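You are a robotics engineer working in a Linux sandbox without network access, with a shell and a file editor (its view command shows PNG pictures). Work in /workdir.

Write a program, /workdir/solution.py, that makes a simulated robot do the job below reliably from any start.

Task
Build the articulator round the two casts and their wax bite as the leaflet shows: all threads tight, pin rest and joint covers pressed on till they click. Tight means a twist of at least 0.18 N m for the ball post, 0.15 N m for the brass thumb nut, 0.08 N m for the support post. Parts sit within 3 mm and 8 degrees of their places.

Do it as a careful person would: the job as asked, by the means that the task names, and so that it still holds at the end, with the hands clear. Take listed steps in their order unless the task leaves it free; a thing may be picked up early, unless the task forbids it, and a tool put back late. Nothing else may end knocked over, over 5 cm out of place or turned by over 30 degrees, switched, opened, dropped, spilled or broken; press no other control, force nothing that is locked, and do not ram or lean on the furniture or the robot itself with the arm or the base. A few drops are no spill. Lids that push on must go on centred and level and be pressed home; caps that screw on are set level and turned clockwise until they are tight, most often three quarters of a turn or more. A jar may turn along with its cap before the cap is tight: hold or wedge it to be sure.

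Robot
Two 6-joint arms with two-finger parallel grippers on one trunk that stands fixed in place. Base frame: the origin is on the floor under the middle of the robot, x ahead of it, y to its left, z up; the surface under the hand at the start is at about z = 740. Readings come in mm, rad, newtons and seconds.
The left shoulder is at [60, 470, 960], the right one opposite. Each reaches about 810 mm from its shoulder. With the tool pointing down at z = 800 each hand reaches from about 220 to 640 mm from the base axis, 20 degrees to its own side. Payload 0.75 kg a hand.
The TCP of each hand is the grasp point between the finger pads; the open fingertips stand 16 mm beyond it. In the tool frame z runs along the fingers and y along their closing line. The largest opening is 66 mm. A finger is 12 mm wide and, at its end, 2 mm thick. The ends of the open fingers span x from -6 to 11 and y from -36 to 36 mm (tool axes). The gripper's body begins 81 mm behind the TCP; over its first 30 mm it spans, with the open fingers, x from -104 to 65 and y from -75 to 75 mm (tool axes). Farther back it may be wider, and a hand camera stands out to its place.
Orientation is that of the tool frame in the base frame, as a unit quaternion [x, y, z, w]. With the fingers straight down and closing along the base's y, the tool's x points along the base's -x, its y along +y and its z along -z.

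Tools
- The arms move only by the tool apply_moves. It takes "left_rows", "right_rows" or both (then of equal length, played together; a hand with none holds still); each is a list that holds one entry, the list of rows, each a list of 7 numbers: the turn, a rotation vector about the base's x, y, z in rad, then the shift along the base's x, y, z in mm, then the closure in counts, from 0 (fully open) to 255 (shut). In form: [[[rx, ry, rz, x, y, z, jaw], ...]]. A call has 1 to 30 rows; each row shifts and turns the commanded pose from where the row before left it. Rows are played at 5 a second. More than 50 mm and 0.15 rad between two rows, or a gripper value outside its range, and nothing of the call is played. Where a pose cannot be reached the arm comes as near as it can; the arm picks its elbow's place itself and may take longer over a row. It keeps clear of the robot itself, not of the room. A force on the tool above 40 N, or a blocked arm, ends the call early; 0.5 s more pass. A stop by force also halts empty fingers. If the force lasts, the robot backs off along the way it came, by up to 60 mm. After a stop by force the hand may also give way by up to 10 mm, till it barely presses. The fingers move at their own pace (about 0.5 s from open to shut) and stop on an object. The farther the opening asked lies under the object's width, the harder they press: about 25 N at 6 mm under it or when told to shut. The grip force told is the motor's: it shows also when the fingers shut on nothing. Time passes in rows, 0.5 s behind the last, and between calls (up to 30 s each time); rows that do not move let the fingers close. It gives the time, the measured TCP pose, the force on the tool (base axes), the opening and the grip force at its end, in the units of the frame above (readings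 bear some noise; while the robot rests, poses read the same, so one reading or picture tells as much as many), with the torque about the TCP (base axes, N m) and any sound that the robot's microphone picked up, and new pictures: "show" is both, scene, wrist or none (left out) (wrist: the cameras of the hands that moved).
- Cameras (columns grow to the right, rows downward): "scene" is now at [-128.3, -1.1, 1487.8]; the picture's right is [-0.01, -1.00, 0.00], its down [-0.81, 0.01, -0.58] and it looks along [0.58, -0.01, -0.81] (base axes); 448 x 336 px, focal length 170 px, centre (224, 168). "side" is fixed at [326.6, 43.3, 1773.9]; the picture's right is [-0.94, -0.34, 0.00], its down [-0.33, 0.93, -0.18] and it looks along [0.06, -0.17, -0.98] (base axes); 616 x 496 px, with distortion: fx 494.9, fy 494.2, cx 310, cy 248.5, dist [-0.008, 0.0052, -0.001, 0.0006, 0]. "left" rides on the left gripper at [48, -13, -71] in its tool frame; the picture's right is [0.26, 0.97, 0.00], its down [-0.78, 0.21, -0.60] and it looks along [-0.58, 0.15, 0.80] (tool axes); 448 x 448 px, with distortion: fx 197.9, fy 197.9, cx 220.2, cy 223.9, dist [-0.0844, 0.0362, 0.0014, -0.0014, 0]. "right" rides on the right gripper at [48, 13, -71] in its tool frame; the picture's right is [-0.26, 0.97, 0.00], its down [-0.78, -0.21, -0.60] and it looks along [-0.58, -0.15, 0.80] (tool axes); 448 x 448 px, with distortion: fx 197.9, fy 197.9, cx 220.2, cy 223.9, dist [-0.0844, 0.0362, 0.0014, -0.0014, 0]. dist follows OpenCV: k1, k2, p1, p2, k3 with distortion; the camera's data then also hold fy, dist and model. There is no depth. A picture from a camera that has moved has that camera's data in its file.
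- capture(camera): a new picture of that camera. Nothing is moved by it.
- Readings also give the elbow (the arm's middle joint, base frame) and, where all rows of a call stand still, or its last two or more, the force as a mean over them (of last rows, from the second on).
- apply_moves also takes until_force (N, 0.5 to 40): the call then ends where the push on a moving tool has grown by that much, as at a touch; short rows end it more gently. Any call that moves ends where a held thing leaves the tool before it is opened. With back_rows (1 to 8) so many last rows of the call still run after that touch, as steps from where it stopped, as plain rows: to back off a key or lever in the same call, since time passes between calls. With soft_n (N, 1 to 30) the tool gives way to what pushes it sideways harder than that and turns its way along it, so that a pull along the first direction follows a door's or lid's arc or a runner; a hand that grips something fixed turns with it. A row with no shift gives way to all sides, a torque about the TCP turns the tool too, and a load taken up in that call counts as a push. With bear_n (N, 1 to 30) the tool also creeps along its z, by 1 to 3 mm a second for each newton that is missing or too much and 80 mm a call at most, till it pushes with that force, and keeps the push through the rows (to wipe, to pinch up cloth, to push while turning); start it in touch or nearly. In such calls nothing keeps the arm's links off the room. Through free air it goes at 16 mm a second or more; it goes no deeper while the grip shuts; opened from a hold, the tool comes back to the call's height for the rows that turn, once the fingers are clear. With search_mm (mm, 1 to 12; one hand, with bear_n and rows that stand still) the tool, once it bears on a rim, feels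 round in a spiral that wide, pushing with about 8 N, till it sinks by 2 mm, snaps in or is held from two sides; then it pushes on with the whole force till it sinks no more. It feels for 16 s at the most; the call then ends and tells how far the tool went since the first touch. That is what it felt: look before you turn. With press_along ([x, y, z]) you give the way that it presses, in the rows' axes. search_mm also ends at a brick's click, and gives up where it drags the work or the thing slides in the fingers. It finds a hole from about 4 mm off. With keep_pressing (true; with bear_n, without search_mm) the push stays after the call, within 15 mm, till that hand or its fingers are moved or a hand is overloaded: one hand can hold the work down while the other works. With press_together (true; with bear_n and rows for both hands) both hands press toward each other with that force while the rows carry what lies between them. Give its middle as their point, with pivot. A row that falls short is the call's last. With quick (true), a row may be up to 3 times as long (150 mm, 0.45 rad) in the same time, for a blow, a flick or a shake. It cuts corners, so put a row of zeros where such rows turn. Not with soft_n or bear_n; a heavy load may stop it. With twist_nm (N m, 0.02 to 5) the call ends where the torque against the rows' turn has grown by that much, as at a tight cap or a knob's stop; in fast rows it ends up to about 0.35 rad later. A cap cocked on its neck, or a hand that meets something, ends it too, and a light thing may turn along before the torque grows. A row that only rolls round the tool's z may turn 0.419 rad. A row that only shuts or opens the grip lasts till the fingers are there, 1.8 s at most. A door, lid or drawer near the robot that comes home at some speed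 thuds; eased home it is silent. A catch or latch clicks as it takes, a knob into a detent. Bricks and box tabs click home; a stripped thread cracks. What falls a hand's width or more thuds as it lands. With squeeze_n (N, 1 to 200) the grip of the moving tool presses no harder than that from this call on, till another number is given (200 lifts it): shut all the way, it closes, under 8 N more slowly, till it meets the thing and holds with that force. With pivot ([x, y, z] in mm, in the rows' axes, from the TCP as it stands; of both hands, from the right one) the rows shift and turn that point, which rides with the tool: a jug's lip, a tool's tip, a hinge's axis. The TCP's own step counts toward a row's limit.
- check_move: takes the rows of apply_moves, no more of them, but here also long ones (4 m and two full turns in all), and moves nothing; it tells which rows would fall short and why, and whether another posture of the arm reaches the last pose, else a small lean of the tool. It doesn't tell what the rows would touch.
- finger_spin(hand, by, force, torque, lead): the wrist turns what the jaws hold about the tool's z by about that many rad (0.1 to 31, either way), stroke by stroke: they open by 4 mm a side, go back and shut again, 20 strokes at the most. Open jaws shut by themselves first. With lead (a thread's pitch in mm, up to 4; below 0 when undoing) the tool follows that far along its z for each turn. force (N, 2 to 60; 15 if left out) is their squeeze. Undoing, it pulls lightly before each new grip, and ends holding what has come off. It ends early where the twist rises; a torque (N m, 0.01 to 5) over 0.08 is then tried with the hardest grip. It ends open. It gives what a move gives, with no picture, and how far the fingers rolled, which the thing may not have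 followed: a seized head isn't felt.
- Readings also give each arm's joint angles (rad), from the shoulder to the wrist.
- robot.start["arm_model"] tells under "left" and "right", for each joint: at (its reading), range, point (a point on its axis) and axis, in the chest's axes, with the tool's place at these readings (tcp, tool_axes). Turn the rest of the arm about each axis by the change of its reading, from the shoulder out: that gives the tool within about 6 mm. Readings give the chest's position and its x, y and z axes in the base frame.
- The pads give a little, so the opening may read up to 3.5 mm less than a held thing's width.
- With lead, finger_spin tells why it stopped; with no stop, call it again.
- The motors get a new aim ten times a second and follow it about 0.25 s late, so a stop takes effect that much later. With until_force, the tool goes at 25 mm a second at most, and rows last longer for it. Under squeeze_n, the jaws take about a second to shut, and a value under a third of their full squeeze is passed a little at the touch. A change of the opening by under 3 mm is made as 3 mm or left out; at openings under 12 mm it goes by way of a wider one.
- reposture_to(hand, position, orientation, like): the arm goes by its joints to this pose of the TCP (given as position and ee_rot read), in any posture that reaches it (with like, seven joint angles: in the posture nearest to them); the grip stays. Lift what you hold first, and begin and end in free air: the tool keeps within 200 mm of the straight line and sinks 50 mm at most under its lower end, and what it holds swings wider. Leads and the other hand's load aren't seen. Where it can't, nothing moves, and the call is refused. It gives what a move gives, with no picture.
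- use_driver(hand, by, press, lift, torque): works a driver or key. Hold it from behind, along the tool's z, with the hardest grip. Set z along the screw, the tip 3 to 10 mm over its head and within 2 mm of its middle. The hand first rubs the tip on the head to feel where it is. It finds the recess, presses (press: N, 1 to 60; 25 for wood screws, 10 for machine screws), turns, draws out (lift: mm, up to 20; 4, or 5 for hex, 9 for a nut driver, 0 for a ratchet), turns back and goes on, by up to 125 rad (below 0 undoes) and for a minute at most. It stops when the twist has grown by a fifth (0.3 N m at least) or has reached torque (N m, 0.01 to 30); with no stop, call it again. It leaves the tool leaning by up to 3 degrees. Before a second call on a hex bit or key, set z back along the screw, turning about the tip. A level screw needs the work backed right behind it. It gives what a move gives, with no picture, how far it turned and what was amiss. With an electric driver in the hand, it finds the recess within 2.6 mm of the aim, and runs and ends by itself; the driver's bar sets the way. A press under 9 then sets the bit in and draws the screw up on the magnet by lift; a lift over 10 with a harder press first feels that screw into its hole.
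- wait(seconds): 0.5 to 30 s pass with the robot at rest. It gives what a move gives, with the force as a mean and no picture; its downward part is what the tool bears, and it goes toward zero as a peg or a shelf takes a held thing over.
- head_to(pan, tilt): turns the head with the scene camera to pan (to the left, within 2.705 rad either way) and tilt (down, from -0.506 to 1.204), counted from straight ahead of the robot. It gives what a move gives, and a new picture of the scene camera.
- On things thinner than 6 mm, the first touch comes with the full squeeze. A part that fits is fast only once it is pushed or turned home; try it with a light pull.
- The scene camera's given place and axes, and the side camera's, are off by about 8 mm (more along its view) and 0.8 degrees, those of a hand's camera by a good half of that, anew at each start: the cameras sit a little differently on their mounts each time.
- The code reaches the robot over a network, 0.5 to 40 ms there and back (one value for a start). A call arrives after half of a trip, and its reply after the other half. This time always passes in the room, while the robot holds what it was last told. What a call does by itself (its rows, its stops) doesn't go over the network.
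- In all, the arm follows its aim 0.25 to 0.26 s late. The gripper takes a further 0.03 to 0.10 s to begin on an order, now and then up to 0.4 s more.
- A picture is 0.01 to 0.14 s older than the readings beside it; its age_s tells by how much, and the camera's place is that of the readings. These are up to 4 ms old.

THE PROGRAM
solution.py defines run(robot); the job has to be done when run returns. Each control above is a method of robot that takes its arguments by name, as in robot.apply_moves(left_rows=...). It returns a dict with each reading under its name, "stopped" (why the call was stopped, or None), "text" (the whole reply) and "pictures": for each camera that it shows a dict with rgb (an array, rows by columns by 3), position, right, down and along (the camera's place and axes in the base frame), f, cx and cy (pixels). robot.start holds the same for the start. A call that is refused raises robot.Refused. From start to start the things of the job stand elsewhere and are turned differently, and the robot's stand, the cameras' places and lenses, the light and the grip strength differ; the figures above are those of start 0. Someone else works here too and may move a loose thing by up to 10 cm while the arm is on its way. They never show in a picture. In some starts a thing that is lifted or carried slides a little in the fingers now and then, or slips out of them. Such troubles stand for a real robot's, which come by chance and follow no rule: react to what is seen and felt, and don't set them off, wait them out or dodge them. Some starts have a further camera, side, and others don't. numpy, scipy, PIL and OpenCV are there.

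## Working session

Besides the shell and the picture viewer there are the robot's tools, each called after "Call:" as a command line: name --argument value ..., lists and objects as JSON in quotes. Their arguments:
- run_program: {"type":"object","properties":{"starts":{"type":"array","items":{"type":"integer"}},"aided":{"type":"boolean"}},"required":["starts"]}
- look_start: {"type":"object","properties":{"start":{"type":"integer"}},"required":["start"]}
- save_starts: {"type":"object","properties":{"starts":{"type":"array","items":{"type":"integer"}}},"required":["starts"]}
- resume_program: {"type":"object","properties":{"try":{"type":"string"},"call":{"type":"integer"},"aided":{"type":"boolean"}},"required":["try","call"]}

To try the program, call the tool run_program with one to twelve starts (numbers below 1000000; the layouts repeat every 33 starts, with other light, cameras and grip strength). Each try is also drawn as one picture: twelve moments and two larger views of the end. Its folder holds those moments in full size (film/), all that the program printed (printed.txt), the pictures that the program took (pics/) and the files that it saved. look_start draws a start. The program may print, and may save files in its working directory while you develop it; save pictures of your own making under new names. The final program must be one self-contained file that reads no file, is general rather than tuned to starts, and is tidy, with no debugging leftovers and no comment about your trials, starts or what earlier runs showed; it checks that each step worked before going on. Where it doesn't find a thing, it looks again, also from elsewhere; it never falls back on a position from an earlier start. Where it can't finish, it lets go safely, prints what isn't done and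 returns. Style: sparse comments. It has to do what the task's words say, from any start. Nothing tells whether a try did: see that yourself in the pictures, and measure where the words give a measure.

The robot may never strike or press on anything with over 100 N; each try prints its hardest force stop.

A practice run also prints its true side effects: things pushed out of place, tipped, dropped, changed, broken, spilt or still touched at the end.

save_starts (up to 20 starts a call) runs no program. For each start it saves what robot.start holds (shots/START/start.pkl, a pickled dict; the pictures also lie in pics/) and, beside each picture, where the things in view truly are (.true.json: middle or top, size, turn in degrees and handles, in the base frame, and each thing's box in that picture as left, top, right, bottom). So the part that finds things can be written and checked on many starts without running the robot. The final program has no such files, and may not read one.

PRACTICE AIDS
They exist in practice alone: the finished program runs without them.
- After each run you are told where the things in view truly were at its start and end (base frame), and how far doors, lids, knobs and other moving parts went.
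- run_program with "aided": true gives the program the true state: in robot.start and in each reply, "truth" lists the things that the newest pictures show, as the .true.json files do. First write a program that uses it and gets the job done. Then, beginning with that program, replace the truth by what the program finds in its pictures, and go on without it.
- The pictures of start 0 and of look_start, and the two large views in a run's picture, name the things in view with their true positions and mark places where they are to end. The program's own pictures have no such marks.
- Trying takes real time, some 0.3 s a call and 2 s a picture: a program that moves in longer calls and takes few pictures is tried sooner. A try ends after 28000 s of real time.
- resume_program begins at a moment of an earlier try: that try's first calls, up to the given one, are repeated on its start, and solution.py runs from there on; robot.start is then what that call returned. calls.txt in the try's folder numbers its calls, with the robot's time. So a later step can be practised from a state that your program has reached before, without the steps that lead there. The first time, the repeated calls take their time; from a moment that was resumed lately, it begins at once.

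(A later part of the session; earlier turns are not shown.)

```bash
cd /workdir && cat src/f_belief.py src/g_finder.py
```

```text
# ---------------------------------------------------------------- what is where

TABLE = 740.0


def spread(lateral=0.0, height=0.0, tilt=0.0, spin=0.0):
    """Standard deviations of a pose, from mm and degrees."""
    return np.array([lateral, lateral, height, tilt * DEG, tilt * DEG, spin * DEG])


class Bench:
    pose = np.eye(4)

    @staticmethod
    def twist(size):
        return np.zeros((6, size))


class Body:
    """A part, placed in the frame of what carries it: the bench, a hand or the base."""

    def __init__(self, kind, local):
        self.kind, self.shape, self.local, self.home = kind, SHAPES[kind], local, local
        self.parent, self.slot, self.fit, self.weight = Bench, None, None, 0
        self.lost = self.fallen = False

    @property
    def pose(self):
        return self.parent.pose @ self.local

    def correct(self, step):
        self.local = moved(self.local, step)

    def twist(self, size):
        G = self.parent.twist(size)
        G[:, self.slot] += lever(self.pose[:3, 3]) @ both_axes(self.parent.pose[:3, :3])
        return G


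class Belief:
    """One Kalman filter over the arms' errors and the poses of all parts."""

    def __init__(self, arms):
        self.arms, self.bodies, self.P, self.fixtures = arms, [], np.zeros((0, 0)), []
        for arm in arms:
            self.grow(arm, arm.prior())

    def grow(self, member, covariance):
        n = len(self.P)
        self.P = np.pad(self.P, (0, len(covariance)))
        member.slot = np.arange(n, len(self.P))
        self.P[n:, n:] = covariance

    def add(self, body, sigma):
        self.grow(body, np.diag(sigma ** 2))
        self.bodies.append(body)

    def remove(self, body):
        self.bodies.remove(body)
        self.P = np.delete(np.delete(self.P, body.slot, 0), body.slot, 1)
        for other in self.bodies:
            other.slot = other.slot - 6 * (other.slot[0] > body.slot[0])

    def replace(self, body, newer):
        """The body takes over the pose and the certainty of a newer sighting of it."""
        body.slot, newer.slot = newer.slot, body.slot
        body.parent, body.local, body.fit, body.lost = newer.parent, newer.local, newer.fit, False
        self.remove(newer)

    def state(self):
        return [arm.error.copy() for arm in self.arms], [body.local for body in self.bodies], self.P.copy()

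    def restore(self, state):
        for arm, error in zip(self.arms, state[0]):
            arm.error = error.copy()
        for body, local in zip(self.bodies, state[1]):
            body.local = local
        self.P = state[2].copy()

    def correct(self, step):
        for member in self.arms + self.bodies:
            member.correct(step[member.slot])

    def loosen(self, body, sigma):
        self.P[body.slot, body.slot] += sigma ** 2

    def loosen_together(self, shares):
        """Allows for motions that several bodies make as one: for each body, a column for each motion."""
        G = np.zeros((len(self.P), 6))
        for body, share in shares.items():
            G[body.slot, :share.shape[1]] = share
        self.P += G @ G.T

    def swing(self, body, degrees):
        """Allows for a held part's swinging about the line between the finger pads."""
        self.loosen_together({body: np.r_[np.cross(Y, body.local[:3, 3] - PAD), Y][:, None] * degrees * DEG})

    def reset(self, body, parent, local, sigma):
        body.parent, body.local = parent, local
        self.P[body.slot], self.P[:, body.slot] = 0, 0
        self.loosen(body, sigma)

    def relative(self, body, other, axes=None):
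        """How the body moves against the other with each entry, about its origin, in the other's axes."""
        G = body.twist(len(self.P)) - other.twist(len(self.P))
        return both_axes((other.pose if axes is None else axes)[:3, :3].T) @ lever(-body.pose[:3, 3]) @ G

    def hand_over(self, body, parent, sigma):
        F = np.eye(len(self.P))
        F[body.slot] = self.relative(body, parent)
        body.local, body.parent = inv(parent.pose) @ body.pose, parent
        self.P = F @ self.P @ F.T
        self.loosen(body, sigma)

    def fade(self, arm, before):
        """Lets an arm's local error go stale by the way it has come since joint angles `before`."""
        keep = np.exp(-np.linalg.norm((arm.q - before) * [1, 1, 1, 1, 1, 0.5]) / 0.6 - 0.01)
        local = arm.slot[arm.LOCAL]
        arm.error[arm.LOCAL] *= keep
        self.P[local] *= keep
        self.P[:, local] *= keep
        self.P[local, local] += (1 - keep ** 2) * LOCAL_SPREAD ** 2

    def update(self, H, miss, sigma):
        gain = self.P @ H.T @ np.linalg.inv(H @ self.P @ H.T + np.diag(np.square(sigma)))
        self.correct(gain @ miss)
        self.P -= gain @ H @ self.P
        self.P = (self.P + self.P.T) / 2

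    def expect(self, body, other, local, sigma):
        """Takes it as known that the body has about this pose in the other's frame."""
        self.update(self.relative(body, other), between(inv(other.pose) @ body.pose, local), sigma)


class View:
    """One wrist picture, to which the belief is fitted."""
    FLOOR = np.diag(spread(0.08, 0.15, 0.15, 0.1) ** 2)

    def __init__(self, belief, arm, picture):
        self.belief, self.arm, self.picture = belief, arm, picture

    @property
    def camera(self):
        return self.arm.pose @ self.arm.mount

    def scene(self, also=()):
        """Shapes and their poses in the camera's frame: the bodies, in which lost ones are void, then the hands."""
        eye = inv(self.camera)
        lost = [body for body in self.belief.bodies if body.lost]
        scene = [(VOID if (body in lost or body.parent in lost) and body not in also else body.shape, eye @ body.pose)
                 for body in self.belief.bodies]
        for arm in self.belief.arms:
            T = eye @ arm.pose
            scene += [(FINGERS[sign], T @ shift(y=sign * arm.width / 2)) for sign in FINGERS]
            scene += [(PALM, T)] * (arm is not self.arm)
        return scene

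    def edges(self, bodies):
        return Edges(self.picture, self.scene(bodies), [self.belief.bodies.index(body) for body in bodies])

    def in_sight(self, body):
        corners = carry(inv(self.camera) @ body.pose, body.shape.corners[::7])
        return (self.picture.inside(self.picture.project(corners)) & (corners[:, 2] < 480)).mean() > 0.25

    def align(self, body):
        """Pulls the belief to the best whole-pixel match of one body, where it is too vague for the edge fit."""
        camera = self.camera
        origin = carry(inv(camera), body.pose[:3, 3])
        middle = carry(inv(camera) @ body.pose, (body.shape.low + body.shape.high) / 2)
        slope = (self.picture.project(middle + 0.01 * np.eye(3)) - self.picture.project(middle)).T / 0.01
        H = slope @ lever(origin - middle)[:3] @ self.belief.relative(body, self.arm, camera)
        S = H @ self.belief.P @ H.T + np.eye(2)
        if np.trace(S) < 7:
            return
        edges = self.edges([body])
        if len(edges.owner) < 12:
            return
        reach = int(min(3.5 * np.sqrt(np.trace(S)), 45))
        stride = 1 + (reach > 16)
        shifts = np.mgrid[-reach:reach + 1:stride, -reach:reach + 1:stride].reshape(2, -1).T
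        away = ((shifts @ np.linalg.inv(S)) * shifts).sum(1)
        shifts, away = shifts[away < 16], away[away < 16]
        score = edges.search(shifts) - 0.01 * away
        if score.max() > 0.4:
            self.belief.update(H, shifts[score.argmax()], np.full(2, 1 + body.shape.high[0] / middle[2] * 5))

    def settle(self, bodies, rounds):
        """Iterated update from the bodies' edges. Sets each body's `fit`: the share of its outline found."""
        belief, total = self.belief, np.zeros(len(self.belief.P))
        P, n = belief.P, 6 * len(bodies)
        for round_left in reversed(range(rounds)):
            camera = self.camera
            H = np.vstack([belief.relative(body, self.arm, camera) for body in bodies])
            S = H @ belief.P @ H.T
            if round_left == rounds - 1:
                vague = S
            edges = self.edges(bodies)
            member = np.array([belief.bodies.index(body) for body in bodies])[:, None] == edges.owner
            which = member.argmax(0)
            origins = carry(inv(camera), [body.pose[:3, 3] for body in bodies])

            def slopes(plane):
                g = plane / edges.point[:, 2:]
                return np.c_[g, np.cross(edges.point - origins[which], g)]

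            J = slopes(np.c_[edges.normal, -(edges.normal * edges.point[:, :2]).sum(1) / edges.point[:, 2]]
                       * self.picture.focal[0])
            blocks = np.array([vague[k:k + 6, k:k + 6] for k in range(0, n, 6)])
            sigma = np.sqrt(np.maximum(np.einsum('ni,nij,nj->n', J, blocks[which], J), 0))
            reach = np.clip(2.5 * sigma + 1.2, 1.6, 7)
            edges.measure(reach)
            J, miss = slopes(edges.plane), -(edges.plane * edges.point).sum(1) / edges.point[:, 2]
            trust = edges.found * edges.strength * np.where(edges.known, 1, 0.3) / 0.3 ** 2
            trust = trust / (1 + (member @ edges.found) / 80)[which]
            rest, done = miss, H @ total
            for scale in (reach / 2, reach / 4 + 0.2, reach / 8 + 0.35, 0.5):
                A, b = np.zeros((n, n)), np.zeros(n)
                weight = trust / (1 + (rest / scale) ** 2) ** 1.5
                for k, own in enumerate(member):
                    at = slice(6 * k, 6 * k + 6)
                    A[at, at], b[at] = self.information(J[own], miss[own], weight[own])
                inverse = np.linalg.inv(np.eye(n) + A @ S)
                pull = inverse @ (b + A @ done)
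                rest = miss - (J * (S @ pull - done).reshape(-1, 6)[which]).sum(1)
            step = P @ H.T @ pull
            belief.correct(step - total)
            total, vague = step, (S - S @ inverse @ A @ S) * 4 + vague * 0.15
        P = P - P @ H.T @ inverse @ A @ H @ P
        belief.P = (P + P.T) / 2
        good = edges.found & (np.abs(rest) < 1) & (edges.strength > 0.45)
        counts = np.where(edges.known, 1, 0.3)
        for body, own in zip(bodies, member):
            body.weight = counts[own].sum()
            body.fit = (good * counts)[own].sum() / body.weight if body.weight > 8 else None

    def information(self, J, miss, weight):
        """Normal equations of one body's edges, less what blur and model errors could explain."""
        total = weight.sum() + 0.25 ** -2
        swell = weight @ J
        A = J.T @ (J * weight[:, None]) - np.outer(swell, swell) / total
        b = J.T @ (weight * miss) - swell * (weight @ miss) / total
        soften = np.linalg.inv(np.eye(6) + A @ self.FLOOR)
        return soften @ A, soften @ b

    def spin(self, plate, span=1.0):
        """Sets the turn of a round plate from the way the straight edges on its top run."""
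        length, reach, height, channel = BOSSES[plate.kind]
        turns = np.arange(-0.5, 0.5, 1 / 120) * PERIODS[plate.kind] * span
        T = inv(self.camera) @ plate.pose
        patch = np.mgrid[-length:length + 0.1:1, -reach:reach + 0.1:0.5, height:height + 1][..., 0].transpose(1, 2, 0)
        scores = 0
        for side in np.arange(0, np.pi, PERIODS[plate.kind]):
            pixels = self.picture.project(np.array([carry(T @ turn(Z, angle + side), patch) for angle in turns]))
            profiles = self.picture.sample(pixels, self.picture.soft[..., channel]).mean(1)
            scores = scores + (np.diff(profiles, 1 + (channel == 0)) ** 2).sum(1)
        top = np.maximum(scores - 0.85 * scores.max(), 0) * (np.abs(turns - turns[scores.argmax()]) < 0.15)
        H = self.belief.relative(plate, plate.parent, plate.pose)[5:]
        self.belief.P += np.outer(H[0], H[0]) * (span / 2) ** 2 * (span == 1)
        self.belief.update(H, [top @ turns / top.sum()], [(T[2, 3] / 100) ** 2 * DEG])

    def group(self, body):
        """The body and what is mounted on it, as far as they are in sight."""
        return [other for other in self.belief.bodies if body in (other, other.parent) and self.in_sight(other)]

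    @staticmethod
    def joint_fit(bodies):
        seen = [body for body in bodies if body.fit is not None]
        return np.average([body.fit for body in seen], weights=[body.weight for body in seen]) if seen else None

    def match(self, bodies, rounds):
        for body in sorted(bodies, key=lambda body: PLAINNESS.index(body.kind)):
            self.align(body)
        self.settle(bodies, rounds)

    def track(self, rounds=3):
        """Fits the belief to the picture, leaving out bodies that aren't where they are believed to be."""
        for body in self.belief.bodies:
            body.fit = None
        bodies, start = list(filter(self.in_sight, self.belief.bodies)), self.belief.state()
        while bodies:
            self.match(bodies, rounds)
            for body in bodies:
                fit = self.joint_fit(self.group(body))
                if fit is not None and not isinstance(body.parent, Body):
                    body.lost = fit < 0.45
            strays = [body for body in bodies if body.fit is not None and body.fit < 0.45]
            if not strays:
                break
            self.belief.restore(start)
            bodies = [body for body in bodies if body not in strays]

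    def recover(self, body):
        """Looks for a lost body in the near surroundings, in case it was only nudged or has slid in the grip."""
        start, group = self.belief.state(), self.group(body)
        for size in (1.5, 4, 8) if group else ():
            body.lost = False
            self.belief.loosen(body, size * (spread(1, 0, 0, 1.2) if body.parent is Bench else spread(0.8, 1, 2, 1)))
            self.belief.swing(body, 2 * size * isinstance(body.parent, Arm))
            self.match(group, 6)
            body.lost = (self.joint_fit(group) or 0) < 0.6
            if not body.lost:
                return
            self.belief.restore(start)


PLAINNESS = ('green', 'red', 'rest', 'upper', 'lower', 'wax', 'base', 'bar', 'arm', 'plaster', 'nut', 'ball',
             'cover', 'pin', 'pillar', 'support')
VOID = Shape(hole(0.01, 0))
PERIODS = {'green': np.pi, 'red': np.pi / 2, 'bar': np.pi}
BOSSES = {'green': (10, 9, 13, 0), 'red': (4.5, 10, 11, 1)}


# ---------------------------------------------------------------- finding parts

# What gives a part away: its colours, their middle and their area. Then how many turns and which tilts to try,
# and the least marks for a find: outline found, colour overlap, share in view, bench round it, no foreign colour.
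Sign = namedtuple('Sign', 'colours middle area turns tilts marks', defaults=[1, [0], (0.65, 0.6, 0.6, 0.45, 0.8)])
BRASS, STEEL = ['brass', 'yellow'], ['white', 'black']
SIGNS = {
    'green': Sign(['green'], (0, 0, 8), 2500), 'red': Sign(['red'], (0, 0, 7), 2400),
    'rest': Sign(['orange'], (0, 0, 9), 1100), 'upper': Sign(['sky'], (0, 2, 18), 2900, 24),
    'lower': Sign(BRASS, (0, 2, 11), 2900, 24), 'wax': Sign(['pink'], (0, -3, 6), 1700, 24),
    'base': Sign(['blue'], (0, 14, 10), 12500, 120), 'bar': Sign(['blue'], (0, 0, 7), 3800, 60),
    'arm': Sign(['blue'], (0, 27, 6), 7500, 120),
    'plaster': Sign(['white'], (0, 2, 12), 2700, 24, marks=(0.52, 0.68, 0.8, 0.6, 0.9)),
    'nut': Sign(BRASS, (0, 0, 7), 800), 'ball': Sign(BRASS, (0, 0, 9), 650), 'cover': Sign(['black'], (0, 0, 8), 700),
    'pin': Sign(['red'], (0, 0, 121), 350, marks=(0.6, 0.55, 0.8, 0, 0.8)),
    'pillar': Sign(['black'], (0, 0, 70), 55, marks=(0.62, 0.35, 0.9, 0.1, 0.85)),
    'support': Sign(['black'], (0, 0, 38), 110, marks=(0.62, 0.3, 0.9, 0.75, 0.9)),
}
LYING = {kind: SIGNS[kind]._replace(turns=24, tilts=[90]) for kind in ('rest', 'nut', 'cover')}
LYING.update(ball=Sign(BRASS, (0, 0, 10), 600, 24, [90, 112]),
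             pin=Sign(['red'], (0, 0, 121), 350, 120, [87], (0.5, 0.5, 0.6, 0, 0.7)),
             pillar=Sign(STEEL, (0, 0, 35), 1200, 48, [90], (0.5, 0.3, 0.8, 0.2, 0.8)),
             support=Sign(STEEL, (0, 0, 18), 450, 24, [90], (0.55, 0.35, 0.8, 0.4, 0.8)))
BUILT_BASE = Sign(['orange'], (0, NOSE_Y, 24), 1100, 120)
COUNTS = {kind: 2 if kind in ('plaster', 'ball', 'cover', 'pillar') else 1 for kind in SIGNS}
HOLDER_FLOOR = 6.0
BENCH = np.array([[250, -720], [770, 480]])
BENCH_GRID = np.mgrid[BENCH[0, 0]:BENCH[1, 0]:10, BENCH[0, 1]:BENCH[1, 1]:10].transpose(1, 2, 0)
PLAIN = ['table', 'blue', 'sky', 'green', 'red', 'orange', 'pink', 'yellow', 'brass', 'white', 'black']


def resting(shape, yaw, tilt, floor=TABLE):
    """The pose over the origin in which a part, tilted about its x, touches the floor."""
    R = rot(Z * yaw) @ rot(X * tilt)
    return pose(R, Z * (floor - (shape.corners @ R[2]).min()))


class Finder:
    """Finds parts on the bench in one view and adds them to the belief."""

    def __init__(self, view):
        self.view, self.belief, self.picture = view, view.belief, view.picture
        columns, rows = self.picture.size
        self.rays = self.picture.rays(np.mgrid[:rows, :columns][::-1].transpose(1, 2, 0)).reshape(rows, columns, 3)
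        hands = cast(view.scene()[len(self.belief.bodies):], self.rays[::2, ::2].reshape(-1, 3))[3] >= 0
        hands = cv2.resize(hands.reshape(rows // 2, -1).astype(np.uint8), (columns, rows))
        self.hidden = cv2.dilate(hands, np.ones((3, 3))) > 0
        ground = self.ground(self.rays, TABLE)[..., :2]
        bench = ((ground > BENCH[0] + 60) & (ground < BENCH[1] - 110)).all(-1) & ~self.hidden
        colours = self.picture.soft - np.median(self.picture.soft[bench if bench.sum() > 500 else ~self.hidden], 0)
        index = np.array([COLOUR_INDEX[name] for name in PLAIN])
        cost = [(((colours - COLOURS[i]) / COLOUR_SPREADS[i]) ** 2).sum(-1) + 2 * np.log(COLOUR_SPREADS[i]).sum()
                for i in index]
        self.colour = np.where(self.hidden, COLOUR_INDEX['hand'], index[np.argmin(cost, 0)])

    def ground(self, rays, height):
        camera = self.view.camera
        way = rays @ camera[:3, :3].T
        return camera[:3, 3] + way * ((height - camera[2, 3]) / np.minimum(way[..., 2], -1e-3))[..., None]

    def bare_bench(self):
        """Which cells of the bench grid show the bench top."""
        points = carry(inv(self.view.camera), np.pad(BENCH_GRID, ((0, 0), (0, 0), (0, 1)), constant_values=TABLE))
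        pixels = self.picture.project(points)
        bare = cv2.erode(np.uint8(self.colour == COLOUR_INDEX['table']), np.ones((3, 3)))
        return (self.picture.sample(pixels, np.float32(bare)) > 0.99) & self.picture.inside(pixels) & (points[..., 2] < 400)

    def blobs(self, sign):
        """Patches of a sign's colours that no known part explains, each with the ray through its middle."""
        mask = np.isin(self.colour, [COLOUR_INDEX[name] for name in sign.colours]).astype(np.uint8)
        mask = cv2.morphologyEx(mask, cv2.MORPH_OPEN, np.ones((2, 2)))
        _, labels, stats, centres = cv2.connectedComponentsWithStats(mask)
        known = self.view.scene()
        for number in np.flatnonzero(stats[1:, 4] >= 12) + 1:
            ray = self.picture.rays(centres[number])[0]
            place = self.ground(ray, TABLE + (10 if sign.tilts[0] else sign.middle[2]))
            scale = carry(inv(self.view.camera), place)[2] / self.picture.focal[0]
            if (place[:2] < BENCH[0]).any() or (place[:2] > BENCH[1]).any() or not 0.2 < scale < 1.7:
                continue
            blob = labels == number
            if 0.35 < stats[number, 4] * scale ** 2 / sign.area < 3.2:
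                if (cast(known, self.rays[blob][::3])[3] >= 0).mean() < 0.5:
                    yield blob, ray

    def floor(self, kind, sign, ray):
        """The height of what the part stands on: the bench, or its holder."""
        place = self.ground(ray, TABLE + HOLDER_FLOOR + sign.middle[2])
        gaps = [np.linalg.norm((holder.mean(0) - place)[:2]) for holder in self.belief.fixtures]
        return TABLE + HOLDER_FLOOR * (kind in HOLDERS and not sign.tilts[0] and min(gaps, default=0) < 20)

    def plans(self, kind, sign, blob, ray):
        """Poses worth trying: a flat part's plan is matched to the blob, others are turned on the spot."""
        yaws = np.arange(sign.turns) * PERIODS.get(kind, 2 * np.pi) / sign.turns - np.pi / 2
        if sign.colours != ['blue']:
            poses = [resting(SHAPES[kind], yaw, tilt * DEG, self.floor(kind, sign, ray))
                     for yaw, tilt in product(yaws, sign.tilts)]
            return [pose(p=self.ground(ray, carry(T, sign.middle)[2]) - carry(T, sign.middle)) @ T for T in poses]
        grid = self.ground(ray, TABLE + sign.middle[2]) + 2 * np.mgrid[:1, -90:91, -90:91][::-1, 0].transpose(1, 2, 0)
        pixels = self.picture.project(carry(inv(self.view.camera), grid))
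        evidence = self.picture.sample(pixels, np.where(self.hidden, 0, blob * 2 - 1.0)) * self.picture.inside(pixels, 0)
        found = []
        for yaw in yaws:
            T, plan = turn(Z, yaw) @ pose(p=np.negative(sign.middle)), np.zeros((121, 121), np.float32)
            for solid in SHAPES[kind].solids:
                cv2.fillConvexPoly(plan, cv2.convexHull(np.int32(carry(T, solid.corners)[:, :2] * 8 + 960)), 1, 8, 4)
            _, score, _, at = cv2.minMaxLoc(cv2.matchTemplate(np.float32(evidence), plan, cv2.TM_CCORR))
            found.append((score, pose(p=grid[at[1] + 60, at[0] + 60]) @ T))
        return [T for _, T in sorted(found, key=lambda entry: -entry[0])[:5]]

    def best_pose(self, kind, sign, blob, ray):
        camera, hands = self.view.camera, self.view.scene()[len(self.belief.bodies):]
        best = 0, None
        for T in self.plans(kind, sign, blob, ray):
            place = carry(T, sign.middle)
            reach = int(np.clip(40 * SHAPES[kind].high[0] / carry(inv(camera), place)[2], 6 if sign.tilts[0] else 3, 8))
            shifts = np.mgrid[-reach:reach + 1, -reach:reach + 1].reshape(2, -1).T
            edges = Edges(self.picture, [(SHAPES[kind], inv(camera) @ T)] + hands, [0])
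            if len(edges.owner) >= 10:
                score = edges.search(shifts)
                if score.max() > best[0]:
                    pixel = self.picture.project(carry(inv(camera), place)) + shifts[score.argmax()]
                    best = score.max(), pose(p=self.ground(self.picture.rays(pixel)[0], place[2]) - place) @ T
        return best

    def agreement(self, body, sign, blob):
        """Overlap of the blob with the body's colour, share in view, share of bench round it, share of its own colours."""
        scene = self.view.scene()
        corners = self.picture.project(carry(scene[self.belief.bodies.index(body)][1], body.shape.corners))
        low, high = np.clip([corners.min(0) - 8, corners.max(0) + 9], 0, self.picture.size).astype(int)
        box = np.s_[low[1]:high[1], low[0]:high[0]]
        size = self.colour[box].shape
        if not min(size):
            return 0, 0, 0, 0
        _, colour, _, owner = cast(scene, self.rays[box].reshape(-1, 3))
        own = (owner == self.belief.bodies.index(body)).reshape(size)
        names = sign.colours + ['hole'] * (body.kind == 'pillar') + ['steel'] * (sign.colours == STEEL)
        drawn = own & np.isin(colour, [COLOUR_INDEX[name] for name in names]).reshape(size)
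        overlap = (drawn & blob[box]).sum() / max(drawn.sum() + (blob.sum() - (own & blob[box]).sum()), 1)
        inside = self.picture.inside(corners, 0)
        seen = inside.sum() - self.hidden[tuple(corners[inside].astype(int).T[::-1])].sum()
        ring = cv2.dilate(np.uint8(own), np.ones((13, 13))) > cv2.dilate(np.uint8(own), np.ones((5, 5)))
        ring &= (owner < 0).reshape(size)
        dull = [COLOUR_INDEX[name] for name in names + ['table', 'white', 'black', 'hand']]
        foreign = (own & ~np.isin(self.colour[box], dull)).sum() / max(own.sum(), 1)
        bench = (self.colour[box][ring] == COLOUR_INDEX['table']).sum() / max(ring.sum(), 1)
        return overlap, seen / len(corners), bench, 1 - foreign

    def try_out(self, kind, sign, T, blob):
        """Adds a part at this pose to the belief and fits it. Returns it with its marks."""
        body = Body(kind, T)
        self.belief.add(body, spread(2, 1.5, 4, 8) if sign.tilts[0] else spread(2, 0.1, 0.1, 8))
        self.tie_to_camera(body)
        self.view.settle([body], 5)
        return body, np.r_[body.fit or 0, self.agreement(body, sign, blob)]

    def find(self, kind, fallen):
        """Adds the most convincing new part of this kind to the belief and returns it, or None."""
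        passed, before = [], self.belief.state()
        for sign in (SIGNS[kind], LYING[kind]) if fallen else (SIGNS[kind],):
            for blob, ray in self.blobs(sign):
                score, T = self.best_pose(kind, sign, blob, ray)
                if score > 0.3:
                    body, marks = self.try_out(kind, sign, T, blob)
                    if DEBUG: print('   try', kind, np.round(body.pose[:2, 3]), round(np.arccos(body.pose[2, 2]) / DEG), round(score, 2), marks)
                    self.belief.remove(body)
                    self.belief.restore(before)
                    if (marks > sign.marks).all():
                        passed.append((score + fallen * marks[:2].sum(), sign, T, blob))
        return self.try_out(kind, *max(passed, key=itemgetter(0))[1:])[0] if passed else None

    def which_end(self, cap, earlier):
        """Turns a cap end over end where its dark hollow shows at the wrong end, or else by how it lay earlier."""
        T, radius, height = inv(self.view.camera) @ cap.pose, cap.shape.high[0], cap.shape.height
        facing = -unit(T[:3, 3]) @ T[:3, 2]
        rings = [np.c_[circle(r, n=20), np.full(20, height * (facing > 0))] for r in (3.5, radius - 2)]
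        middle, rim = np.median(self.picture.sample(self.picture.project(carry(T, rings)), self.picture.soft[..., 0]), 1)
        if DEBUG: print('   end', round(facing, 2), round(rim - middle, 2))
        if (rim - middle > 0.2) == (facing > 0) if abs(facing) > 0.35 else cap.pose[:3, 2] @ earlier[:3, 2] < 0:
            cap.local = cap.local @ shift(z=height) @ turn(X, np.pi)

    def find_built(self, base):
        """Looks for a base that has parts on it, by its pin rest."""
        for blob, ray in list(self.blobs(BUILT_BASE)):
            before, (score, T) = self.belief.state(), self.best_pose('base', BUILT_BASE, blob, ray)
            if base.lost and score > 0.15:
                self.belief.reset(base, Bench, T, spread(1, 0.1, 0.1, 1))
                self.tie_to_camera(base)
                self.view.recover(base)
                if base.lost:
                    self.belief.restore(before)

    def find_missing(self):
        """Looks for every kind of which a part is unknown or lost. A find takes the nearest lost one's place."""
        for body in self.belief.bodies:
            if body.lost and any(other.parent is body for other in self.belief.bodies):
                self.find_built(body)
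        for kind, count in COUNTS.items():
            while True:
                own = [body for body in self.belief.bodies if body.kind == kind]
                lost = [body for body in own if body.lost and not isinstance(body.parent, Arm)]
                new = self.find(kind, any(body.fallen for body in lost)) if lost or len(own) < count else None
                if new is None:
                    break
                lost.sort(key=lambda body: np.linalg.norm(between(body.pose, new.pose)[:3]))
                if len(own) == count or (lost and np.linalg.norm(between(lost[0].pose, new.pose)[:3]) < 20):
                    if lost[0].fallen and kind in CAPS:
                        self.which_end(new, lost[0].pose)
                    self.belief.replace(lost[0], new)

    def tie_to_camera(self, body):
        """A new body's place on the bench is only as sure as the camera that saw it."""
        ray = body.pose[:3, 3] - self.view.camera[:3, 3]
        slide = np.zeros((6, 6))
        slide[[0, 1, 5], [0, 1, 5]] = 1
        slide[:2, 2] = -ray[:2] / ray[2]
        F = np.eye(len(self.belief.P))
        F[body.slot] -= slide @ self.belief.relative(body, self.view.arm, Bench.pose)
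        F[np.ix_(body.slot, body.slot)] = np.eye(6)
        self.belief.P = F @ self.belief.P @ F.T


DEBUG = False
```

```bash
cd /workdir && cat src/h_planner.py src/i_rig.py
```

```text
# ---------------------------------------------------------------- choosing grips and free spots

Handle = namedtuple('Handle', 'y tips width turns')
HANDLES = {
    'rest': Handle(0, 4, 34, 1), 'pillar': Handle(0, 48, 20, 1),
    'bar': Handle(0, 3, 24, 1), 'ball': Handle(0, 4.5, 25.5, 1), 'green': Handle(0, 2.5, 56, 12),
    'plaster': Handle(6, 5, 58, 2), 'lower': Handle(6, 3.5, 58, 2), 'wax': Handle(10, 2.5, 58, 2),
    'upper': Handle(6, 13, 58, 2), 'red': Handle(0, 2.5, 56, 12), 'arm': Handle(28, 2.5, 27, 2),
    'support': Handle(0, 7, 18, 1), 'nut': Handle(0, 5.5, 29.5, 1), 'pin': Handle(0, 114, 16, 1),
    'cover': Handle(0, 4.5, 25.5, 1),
}
ARM_BOSS = Handle(NOSE_Y, 12, 19.6, 24)
SETTLES_FROM = {'pin': [0], 'pillar': [0], 'support': [0, 12]}
LEANS = np.array([0, 10, -10, 18, -20, 26, 33, 40, 46]) * DEG
HAND_CORNERS = np.vstack([PALM.corners, carry(shift(y=33), FINGERS[1].corners), carry(shift(y=-33), FINGERS[-1].corners)])


def spins(kind):
    """The turns that leave a part alike."""
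    count = 24 if kind in ROUND else 2 if kind in ('bar', 'green', 'red') else 1
    return [turn(Z, 2 * np.pi * k / count) for k in range(count)]


def hand_clearance(T, opening, points):
    local = carry(inv(T), points)
    local = local[(np.abs(local - (-20, 0, -110)) < (115, 105, 160)).all(1)]
    folded = np.c_[local[:, 0], np.abs(local[:, 1]) - opening / 2, local[:, 2]]
    return min(FINGERS[1].distance(folded[local[:, 2] > -100]), PALM.distance(local[local[:, 2] < -30]), 30)


def behind_bench(T):
    """How far the hand reaches into the space where the leaflet leans, behind the parts."""
    corners = carry(T, HAND_CORNERS)
    return (corners[:, 0] - 0.42 * (corners[:, 2] - TABLE)).max() - max(655, T[0, 3] + 22)


Plan = namedtuple('Plan', 'cost arm handle grip spin way', defaults=[None] * 5)


class Planner:
    """Works on the parts as they stand now, for the moving of one of them."""

    def __init__(self, belief, body, handle=None, also=(), skip=()):
        self.body, self.handle = body, handle or body and HANDLES[body.kind]
        clouds = [carry(other.pose, other.shape.cloud) for other in belief.bodies
                  if other not in (body, *skip) and not isinstance(other.parent, Arm)]
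        self.points = np.vstack([*clouds, *belief.fixtures, *also, np.zeros((1, 3))])

    def cost(self, arm, T, lift):
        """What speaks against this tool pose and the way straight up from it."""
        cost = 0
        for pose_ in (T, shift(z=lift) @ T):
            q = arm.joints_at(pose_)
            if q is None or (q < JOINT_MIN).any() or (q > JOINT_MAX).any():
                return np.inf
            cost += 0.1 * q[5] ** 2 + 0.15 * q[3] ** 2 + 4 * max(0.95 - q[2], 0) + 2 * max(0.6 - q[4], 0)
        if behind_bench(T) > 0 or carry(T, PALM.corners)[:, 2].min() < TABLE + 8:
            return np.inf
        near = self.points[np.linalg.norm(self.points - T[:3, 3], axis=1) < 260]
        above = near[near[:, 2] > carry(T, (3, 0, 16))[2] + 1.5]
        opening = min(self.handle.width + 16, OPEN)
        room = min(hand_clearance(shift(z=h) @ T, opening, above) for h in np.arange(0, lift + 30, 15))
        return np.inf if room < 1.5 else cost + 12 / room

    def best_spin(self, arm, T, grip, lift):
        return min(((self.cost(arm, T @ spin @ grip, lift), spin) for spin in spins(self.body.kind)), key=itemgetter(0))

    def grips(self, upright):
        """Tool poses in the part's frame, with what speaks against each."""
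        kind, handle = self.body.kind, self.handle
        for lean, k in product(LEANS[:1 if upright else None], range(handle.turns)):
            R = downward(2 * np.pi * k / handle.turns + np.pi / 2 * (kind != 'bar'), lean)
            height = handle.tips + 5 * np.cos(lean) + 5.5 * abs(np.sin(lean))
            grip = pose(R, [0, handle.y, height] - R @ PAD)
            if PALM.distance(carry(inv(grip), self.body.shape.corners)) > 5:
                yield grip, 4 * abs(lean) + 3 * (k and handle.turns == 2)

    def picks(self, arm, start, upright=False):
        """The grips that can be taken on the part at this pose, each with its cost and the spin that suits it."""
        found = []
        for grip, cost in self.grips(upright):
            extra, spin = self.best_spin(arm, start, grip, 40)
            if extra < np.inf:
                found.append((cost + extra, grip, spin))
        return found

    def plan(self, arm, picks, goal, lift=40):
        """The best way to bring the part to the goal with one of these picks, or None."""
        best = Plan(np.inf)
        for cost, grip, spin in picks:
            if cost < best.cost:
                extra, goal_spin = self.best_spin(arm, goal, grip, lift)
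                if cost + extra < best.cost:
                    best = Plan(cost + extra, arm, self.handle, spin @ grip, goal_spin @ inv(spin))
        return best if best.arm else None

    def free_spots(self, bench, keep_clear):
        """Poses on bare bench that leave room round the part, with a cost for being cramped or far."""
        body, tree = self.body, cKDTree(np.vstack([self.points[:, :2], keep_clear]))
        outline = body.shape.cloud[::5] * (1, 1, 0)
        spots = []
        for yaw in yaw_of(body.pose) + np.array([0] if body.kind in ROUND else [0, -25, 25, -50, 50]) * DEG:
            offsets = carry(turn(Z, yaw), outline)[:, :2]
            for place in BENCH_GRID[::2, ::2][bench[::2, ::2]]:
                cells = np.rint((place + offsets - BENCH[0]) / 10).astype(int).clip(0, np.array(bench.shape) - 1)
                if bench[cells[:, 0], cells[:, 1]].all():
                    room = tree.query(place + offsets)[0].min()
                    if room > 14:
                        way = np.linalg.norm(place - body.pose[:2, 3]) + 60 * abs(yaw - yaw_of(body.pose))
                        spots.append((60 / min(room, 45) + way / 150, pose(rot(Z * yaw), [*place, TABLE])))
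        return sorted(spots, key=lambda spot: spot[0])


class Righting(Planner):
    """Plans for a round part that has fallen over: the fingers close level and may lean any way to its axis."""

    def grips(self, upright):
        for lean in np.arange(-180, 180, 8) * DEG:
            R = downward(np.pi / 2, lean)
            yield pose(R, Z * (self.handle.tips + 3) - R @ PAD), 0

    def cost(self, arm, T, lift):
        if abs(T[2, 1]) > 0.132 or T[2, 2] > -0.45:
            return np.inf
        return super().cost(arm, T, lift) + 3 * tilt_of(T) ** 2 + 10 * abs(T[2, 1])

    def poses(self, place, tilt):
        """The part resting at that place with this tilt, turned every way that keeps it clear of the others."""
        shape = self.body.shape
        near = self.points[np.linalg.norm(self.points - place, axis=1) < 120]
        for yaw in np.arange(0, 360, 30 if tilt else 360) * DEG:
            T = resting(shape, yaw, tilt * DEG, place[2])
            T = shift(*(place - carry(T, Z * shape.height / 2))[:2]) @ T
            if not tilt or shape.distance(carry(inv(T), near)) > 12:
                yield T

    def to_any(self, picks, goals):
        plans = [plan._replace(way=[goal @ plan.spin]) for goal in goals for arm in picks
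                 if (plan := self.plan(arm, picks[arm], goal))]
        return min(plans, key=itemgetter(0), default=None)

    def upright(self, picks, places):
        """A plan that sets the part down so nearly upright that it settles on its foot, or None."""
        for tilt, place in product(SETTLES_FROM.get(self.body.kind, (0, 15, 30)), places):
            if plan := self.to_any(picks, self.poses(place, tilt)):
                return plan
        return None

    def next_move(self, arms, bench):
        """A plan that stands the part up, or else lays it where that can be done next."""
        places = [spot[:3, 3] for _, spot in self.free_spots(bench, np.zeros((0, 2)))]
        places = [place for k, place in enumerate(places) if k % 4 == 0][:25]
        home = [self.body.home[:3, 3]] * (self.body.kind == 'pin')
        picks = {arm: self.picks(arm, self.body.pose) for arm in arms}
        if not any(picks.values()):
            return None
        if plan := self.upright(picks, home or places):
            return plan
        for place in places:
            for T in self.poses(place, 90):
                if plan := self.to_any(picks, [T]):
                    later = T @ turn(X, (LYING[self.body.kind].tilts[-1] - 90) * DEG)
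                    if self.upright({arm: self.picks(arm, later) for arm in arms}, home or [place]):
                        return plan
        return None


# ---------------------------------------------------------------- moving and looking

PARKED = {'left': pose(downward(-0.3), [330, 330, 1000]), 'right': pose(downward(), [360, -480, 980])}


def jaw_for(opening):
    return int(np.clip(round(255 * (1 - opening / OPEN)), 0, 255))


def way_length(A, B):
    step = between(A, B)
    return max(np.linalg.norm(step[:3]), 260 * np.linalg.norm(step[3:]))


def eased(length, pace, last):
    """Shares of a way for rows that speed up to `pace` mm and slow down to `last` mm."""
    done, step, shares = 0, pace / 4, []
    while done < length - 1e-6:
        step = min(pace, 2 * step, max((length - done) / 2, last))
        done = min(done + step, length)
        shares.append(done / length)
    return shares or [1]


class Rig:
    """The robot's calls, with the belief kept up to date."""

    def __init__(self, robot):
        self.robot, self.reply, self.active, self.clicked = robot, robot.start, None, False
        self.arms = {side: Arm(side, robot.start) for side in SHOULDER}
        self.belief = Belief(list(self.arms.values()))
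        self.bench = np.zeros(BENCH_GRID.shape[:2], bool)

    def call(self, name, **arguments):
        self.reply = getattr(self.robot, name)(**arguments)
        self.clicked |= any(sound in self.reply.get('heard', '') for sound in ('snap', 'click'))
        for arm in self.arms.values():
            before = arm.q
            arm.read(self.reply)
            self.belief.fade(arm, before)
        return self.reply

    def sync(self, arm):
        """Makes the commanded pose known again, where a stop of either arm may have shifted it."""
        if arm.command is None or arm is not self.active:
            T = chain(arm.side, (arm.lead(arm.q, 0) + arm.lead(arm.q, 1)) / 2)[0]
            self.call('reposture_to', hand=arm.side, position=T[:3, 3].tolist(),
                      orientation=Rotation.from_matrix(T[:3, :3]).as_quat().tolist())
            arm.command, self.active = T, arm

    def play(self, arm, rows, picture=False, **options):
        """Plays the rows and tells whether all of them ran."""
        for first in range(0, len(rows), 30):
            show = {'show': 'wrist'} if picture and first + 30 >= len(rows) else {}
            self.call('apply_moves', **{arm.side + '_rows': [rows[first:first + 30]]}, **show, **options)
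            stopped = self.reply['stopped']
            if stopped:
                arm.command = None
                self.call('wait', seconds=1)
            if arm.held is not None and (arm.width < 5 or 'left the tool' in str(stopped)):
                self.let_slip(arm)
            if arm.command is None:
                return False
        return True

    def let_slip(self, arm):
        """Notes that the held part is gone from the hand and lies somewhere below."""
        body, arm.held = arm.held, None
        floor = body.home[2, 3] if np.linalg.norm((body.pose - body.home)[:2, 3]) < 12 else TABLE
        self.belief.reset(body, Bench, pose(rot(Z * yaw_of(body.pose)), [*body.pose[:2, 3], floor]), spread(5, 0.1, 0.1, 5))
        body.lost, body.fallen = True, body.kind in ROUND
        raise Trouble(f'the {body.kind} slipped out')

    def still(self, arm, count):
        return [[0, 0, 0, 0, 0, 0, arm.jaw]] * count

    def straight(self, arm, A, B, pace, last):
        path = [arm.joints_at(moved(A, between(A, B) * share)) for share in eased(way_length(A, B), pace, last)]
        if any(q is None for q in path):
            raise Trouble('out of reach')
        return path

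    def follow(self, arm, path, look=False, free=True):
        """Runs through joint readings. In free air, what it misses by at the end teaches it the joints' lag."""
        self.sync(arm)
        if not self.play(arm, arm.rows_for(path, arm.jaw) + self.still(arm, 2), look):
            raise Trouble('a move was stopped')
        if free:
            arm.learn_lag(path[-1])
        return self.look(arm) if look else None

    def go(self, arm, T, pace=15, last=0.5, look=False, free=True):
        return self.follow(arm, self.straight(arm, arm.pose, T, pace, last), look, free)

    def push(self, arm, q, force, rows=5, look=False):
        """Aims the joints so far past q that the tool presses straight down there with about this force."""
        self.sync(arm)
        aim = arm.lead(q + arm.give(q, force), arm.give(q, 1) < 0 if force else arm.heading)
        start, end = arm.command, chain(arm.side, aim)[0]
        steps = [row for share in np.linspace(0, 1, rows + 1)[1:]
                 for row in arm.rows_to(moved(start, between(start, end) * share), arm.jaw)]
        self.play(arm, steps + self.still(arm, 3), look)

    def look(self, arm):
        if arm.side not in self.reply['pictures']:
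            self.reply['pictures'].update(self.robot.capture(camera=arm.side)['pictures'])
        view = View(self.belief, arm, Picture(self.reply['pictures'].pop(arm.side)))
        view.track()
        for body in self.belief.bodies:
            if body.lost and body.fit is not None:
                view.recover(body)
        return view

    def search(self, view):
        finder = Finder(view)
        finder.find_missing()
        self.bench |= finder.bare_bench()

    @staticmethod
    def raised(arm, T, height):
        """The pose at that height, drawn toward the shoulder as far as the reach demands."""
        T = shift(z=max(height - T[2, 3], 0)) @ T
        inward = unit((SHOULDER[arm.side] - T[:3, 3]) * (1, 1, 0))
        while (q := arm.joints_at(T)) is None or q[2] < 0.5:
            T = pose(p=3 * inward) @ T
        return T

    def travel(self, arm, T, look=True, pace=36):
        """Goes up, across and down to a pose, no higher than the parts on the way demand."""
        points = Planner(self.belief, arm.held).points
        start = arm.pose
        for height in max(start[2, 3], T[2, 3]) + np.arange(0, 201, 20):
            A, B = self.raised(arm, start, height), self.raised(arm, T, height)
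            a, b = arm.joints_at(A), arm.joints_at(B)
            length = max(way_length(A, B), 330 * np.abs(b - a).max())
            across = [a + (b - a) * share for share in eased(length, pace, 3)]
            if all(self.room(arm, arm.pose_at(q), points) > np.clip(5 + way / 5, 0, 22) for q in across
                   if (way := np.linalg.norm(q - a) / np.linalg.norm(b - a + 1e-9) * length) < length - 1):
                break
        path = (self.straight(arm, start, A, 30, 8) if way_length(start, A) > 2 else []) + across
        path += self.straight(arm, B, T, 25, 1.5) if way_length(B, T) > 0.5 else [b]
        return self.follow(arm, path, look)

    @staticmethod
    def room(arm, T, points):
        points = points[np.linalg.norm(points - T[:3, 3], axis=1) < 270]
        room = min(hand_clearance(T, OPEN * (1 - arm.jaw / 255) if arm.held is None else arm.width, points),
                   T[2, 3] - TABLE - 20, carry(T, PALM.corners)[:, 2].min() - TABLE)
        if arm.held is not None:
            shape, where = arm.held.shape, T @ arm.held.local
            local = carry(inv(where), points)
            room = min(room, np.maximum(shape.low - local, local - shape.high).max(1).min(initial=99),
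                       where[2, 3] - TABLE)
        return room

    def set_jaws(self, arm, opening, look=False, **options):
        arm.jaw = jaw_for(opening)
        self.play(arm, self.still(arm, 4), look, **options)
```

```bash
cd /workdir && cat src/j_handling.py
```

```text
# ---------------------------------------------------------------- picking up and putting down

SURVEY = [('right', 360, -480, 0, 0), ('right', 520, -450, 0, 0), ('right', 570, -400, 0, 25), ('right', 490, -190, 0, 20),
          ('right', 400, -150, 0, 0), ('left', 390, 110, 0, 0), ('left', 500, 150, 0, 15)]
MORE_VIEWS = [('right', x, y, yaw, 10) for yaw in (-50, 50) for x, y in ((330, -400), (500, -540), (530, -330), (420, -160))]
MORE_VIEWS += [('left', x, y, -45, 20) for x, y in ((330, 0), (480, 40), (500, 260), (350, 260))]
LIGHT_GRIP, FULL_GRIP = 4, 200


class Handling(Rig):
    def note(self, *a):
        pass

    def give_way(self, arm):
        """Parks the other arm before this one sets to work."""
        for other in self.arms.values():
            if other is not arm and other.held is None and way_length(other.pose, PARKED[other.side]) > 40:
                other.jaw = 0
                self.travel(other, PARKED[other.side], look=False)

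    def complete(self):
        kinds = [body.kind for body in self.belief.bodies if not body.lost]
        return all(kinds.count(kind) == count for kind, count in COUNTS.items())

    def look_from(self, side, x, y, yaw, lean):
        arm = self.arms[side]
        self.give_way(arm)
        arm.jaw = 0
        self.search(self.travel(arm, pose(downward(yaw * DEG, lean * DEG), (x, y, TABLE + 210))))

    def survey(self):
        for side in ('right', 'left'):
            arm = self.arms[side]
            arm.mount = fit_mount(arm.mount, [(Picture(self.reply['pictures'][side]), arm.width)])
        self.search(self.look(self.arms['right']))
        for view in SURVEY:
            self.look_from(*view)
        for view in MORE_VIEWS:
            if not self.complete():
                self.look_from(*view)
        self.bench = cv2.morphologyEx(np.uint8(self.bench), cv2.MORPH_CLOSE, np.ones((13, 13)), borderValue=0) > 0
        if not self.complete():
            raise Trouble('some parts were not found')
        self.belief.fixtures = [HOLDERS[body.kind].cloud + (*body.pose[:2, 3], TABLE)
                                for body in self.belief.bodies if body.kind in HOLDERS]

    def seek(self, body, most=None):
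        """Looks round until a lost part is found again, beginning near its last place. Tells whether it was."""
        near = sorted(SURVEY + MORE_VIEWS, key=lambda view: np.linalg.norm(body.pose[:2, 3] - view[1:3]))
        for view in near[:most]:
            if body.lost:
                self.look_from(*view)
        return not body.lost

    def locate(self, body):
        if not self.seek(body):
            raise Trouble(f'the {body.kind} was not found again')

    def examine(self, body):
        """Looks from close by at a part that has fallen, to see which way up it is."""
        for swing in (0, 0.8, -0.8):
            self.locate(body)
            middle = carry(body.pose, Z * body.shape.height / 2)
            arm = min(self.arms.values(), key=lambda arm: np.linalg.norm(middle - SHOULDER[arm.side]))
            x, y, _ = middle - SHOULDER[arm.side]
            R = downward(np.arctan2(y, x), np.clip(np.hypot(x, y) - 500, 0, 160) / 4 * DEG) @ rot(Z * swing)
            T, points = pose(R, middle - 70 * R[:, 2]), Planner(self.belief, None).points
            arm.jaw = 0
            while self.room(arm, self.raised(arm, T, 0), points) < 18:
                T = T @ shift(z=-10)
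            self.give_way(arm)
            view = self.travel(arm, self.raised(arm, T, 0))
            body.lost = True
            self.search(view)
            self.note('examined', arm, body, np.arccos(body.pose[2, 2]) / DEG, body.lost)
            if not body.lost:
                return
        self.locate(body)

    def pick(self, body, choose, lift=30):
        """Takes hold of a part by the plan that `choose` makes for it as it then stands."""
        for _ in range(5):
            self.locate(body)
            plan, planned = choose(), body.pose
            if plan is None:
                return None
            arm = plan.arm
            self.give_way(arm)
            arm.jaw = jaw_for(min(plan.handle.width + 16, OPEN))
            view = self.travel(arm, self.raised(arm, shift(z=40) @ planned @ plan.grip, 0))
            self.search(view)
            if body.kind in BOSSES and not body.lost:
                view.spin(body)
            self.note('hover', arm, body)
            if body.lost or way_length(planned, body.pose) > 40 or np.linalg.norm(between(planned, body.pose)[:3]) > 8:
                continue
            if self.grasp(plan, body):
                if lift:
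                    self.belief.loosen(body, spread(0.1, 0.1, 0.3, 0.3))
                    self.belief.swing(body, 2 * (body.kind in HOLDERS))
                    view = self.go(arm, shift(z=lift) @ arm.pose, pace=8, last=2, look=True)
                    if body.kind in BOSSES:
                        view.spin(body, 0.3)
                    self.note('lifted', arm, body)
                return plan
        raise Trouble(f'the {body.kind} could not be gripped')

    def grasp(self, plan, body):
        arm = plan.arm
        self.go(arm, shift(z=min(body.shape.height - plan.handle.tips + 5, 20)) @ body.pose @ plan.grip, look=True)
        for tolerance in (0.7, 0.9, 1.2, 1.6, 2.2):
            if body.lost:
                break
            self.go(arm, body.pose @ plan.grip, pace=6, look=True)
            miss = between(arm.pose, body.pose @ plan.grip)
            self.note('aim', arm, body, miss)
            if not body.lost and np.linalg.norm(miss[:3] * (1, 1, 0.6)) < tolerance * (1 if body.kind in SCREWED else 1.6):
                self.set_jaws(arm, 0, look=True, squeeze_n=LIGHT_GRIP if body.kind == 'wax' else FULL_GRIP)
                self.belief.loosen(body, spread(0.7, 0.05, 0.15, 1.5))
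                self.look(arm)
                self.note('shut', arm, body)
                if abs(arm.width + 1.5 - plan.handle.width) < 4.5:
                    body.home = body.pose if body.parent is Bench and not body.fallen else body.home
                    self.belief.hand_over(body, arm, spread(0.05, 0.05, 0.1, 0.1))
                    arm.held = body
                    return True
                self.set_jaws(arm, min(plan.handle.width + 16, OPEN))
                break
        self.go(arm, shift(z=40) @ arm.pose, last=4, look=True)
        return False

    def tool_for(self, body, goal, height=0.0):
        return shift(z=height) @ goal @ inv(body.local)

    def release(self, arm, onto, rise=45):
        """Opens the hand, rises and looks at what it has left there."""
        body, arm.held = arm.held, None
        self.belief.hand_over(body, onto, spread(0.6, 1.0, 1.0, 1.5))
        if onto is Bench and body.pose[2, 3] < TABLE + 4:
            level = pose(rot(Z * yaw_of(body.pose)), [*body.pose[:2, 3], TABLE])
            self.belief.expect(body, Bench, level, spread(9, 0.1, 0.1, 9))
        self.set_jaws(arm, min(arm.width + 12, OPEN))
        return self.go(arm, self.raised(arm, shift(z=rise) @ arm.pose, 0), last=4, look=True)

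    def put_down(self, arm, goal):
        body = arm.held
        socket = goal[2, 3] > TABLE + 3
        self.travel(arm, self.tool_for(body, goal, 50 if socket else 14))
        self.go(arm, self.tool_for(body, goal, 44 if socket else 4), pace=5, last=1)
        self.go(arm, self.tool_for(body, goal, -3), pace=2, last=2, free=False)
        self.note('down', arm, body)
        self.release(arm, Bench)
        self.note('left', arm, body)

    def tow(self, arm, way):
        """Slides the held part over the bench through these poses."""
        body, path = arm.held, []
        for A, B in zip(way, way[1:]):
            path += self.straight(arm, self.tool_for(body, A), self.tool_for(body, B), 7, 7)
        self.belief.loosen(body, spread(1, 0.5, 0.5, 1.5))
        self.follow(arm, path, look=True, free=False)
        self.note('tow', arm, body)
        self.release(arm, Bench)

    def staging(self, body, seat, keep_clear=np.zeros((0, 2)), also=()):
        """A plan that takes a part to a free spot, from which the right arm can bring it to its seat."""
        planner, later, right = Planner(self.belief, body), Planner(self.belief, body, also=also), self.arms['right']
        picks = {arm: planner.picks(arm, body.pose) for arm in self.arms.values()}
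        found = []
        for cost, spot in planner.free_spots(self.bench, keep_clear):
            if len(found) >= 8:
                break
            if np.linalg.norm((spot[:3, 3] - SHOULDER['right'])[:2]) > (560 if body.kind in SCREWED else 640):
                continue
            plans = [plan for arm in picks if (plan := planner.plan(arm, picks[arm], spot))]
            onward = plans and later.plan(right, later.picks(right, spot, body.kind in SCREWED), seat)
            if onward:
                plan = min(plans, key=itemgetter(0))
                found.append(plan._replace(cost=cost + plan.cost + 2 * onward.cost, way=[spot @ plan.spin]))
        return min(found, key=itemgetter(0), default=None)

    def stage(self, body, *arguments):
        """Takes a part to a free spot. Tells whether it could."""
        plan = self.pick(body, lambda: self.staging(body, *arguments))
        if plan:
            self.put_down(plan.arm, plan.way[-1])
        return bool(plan)
```

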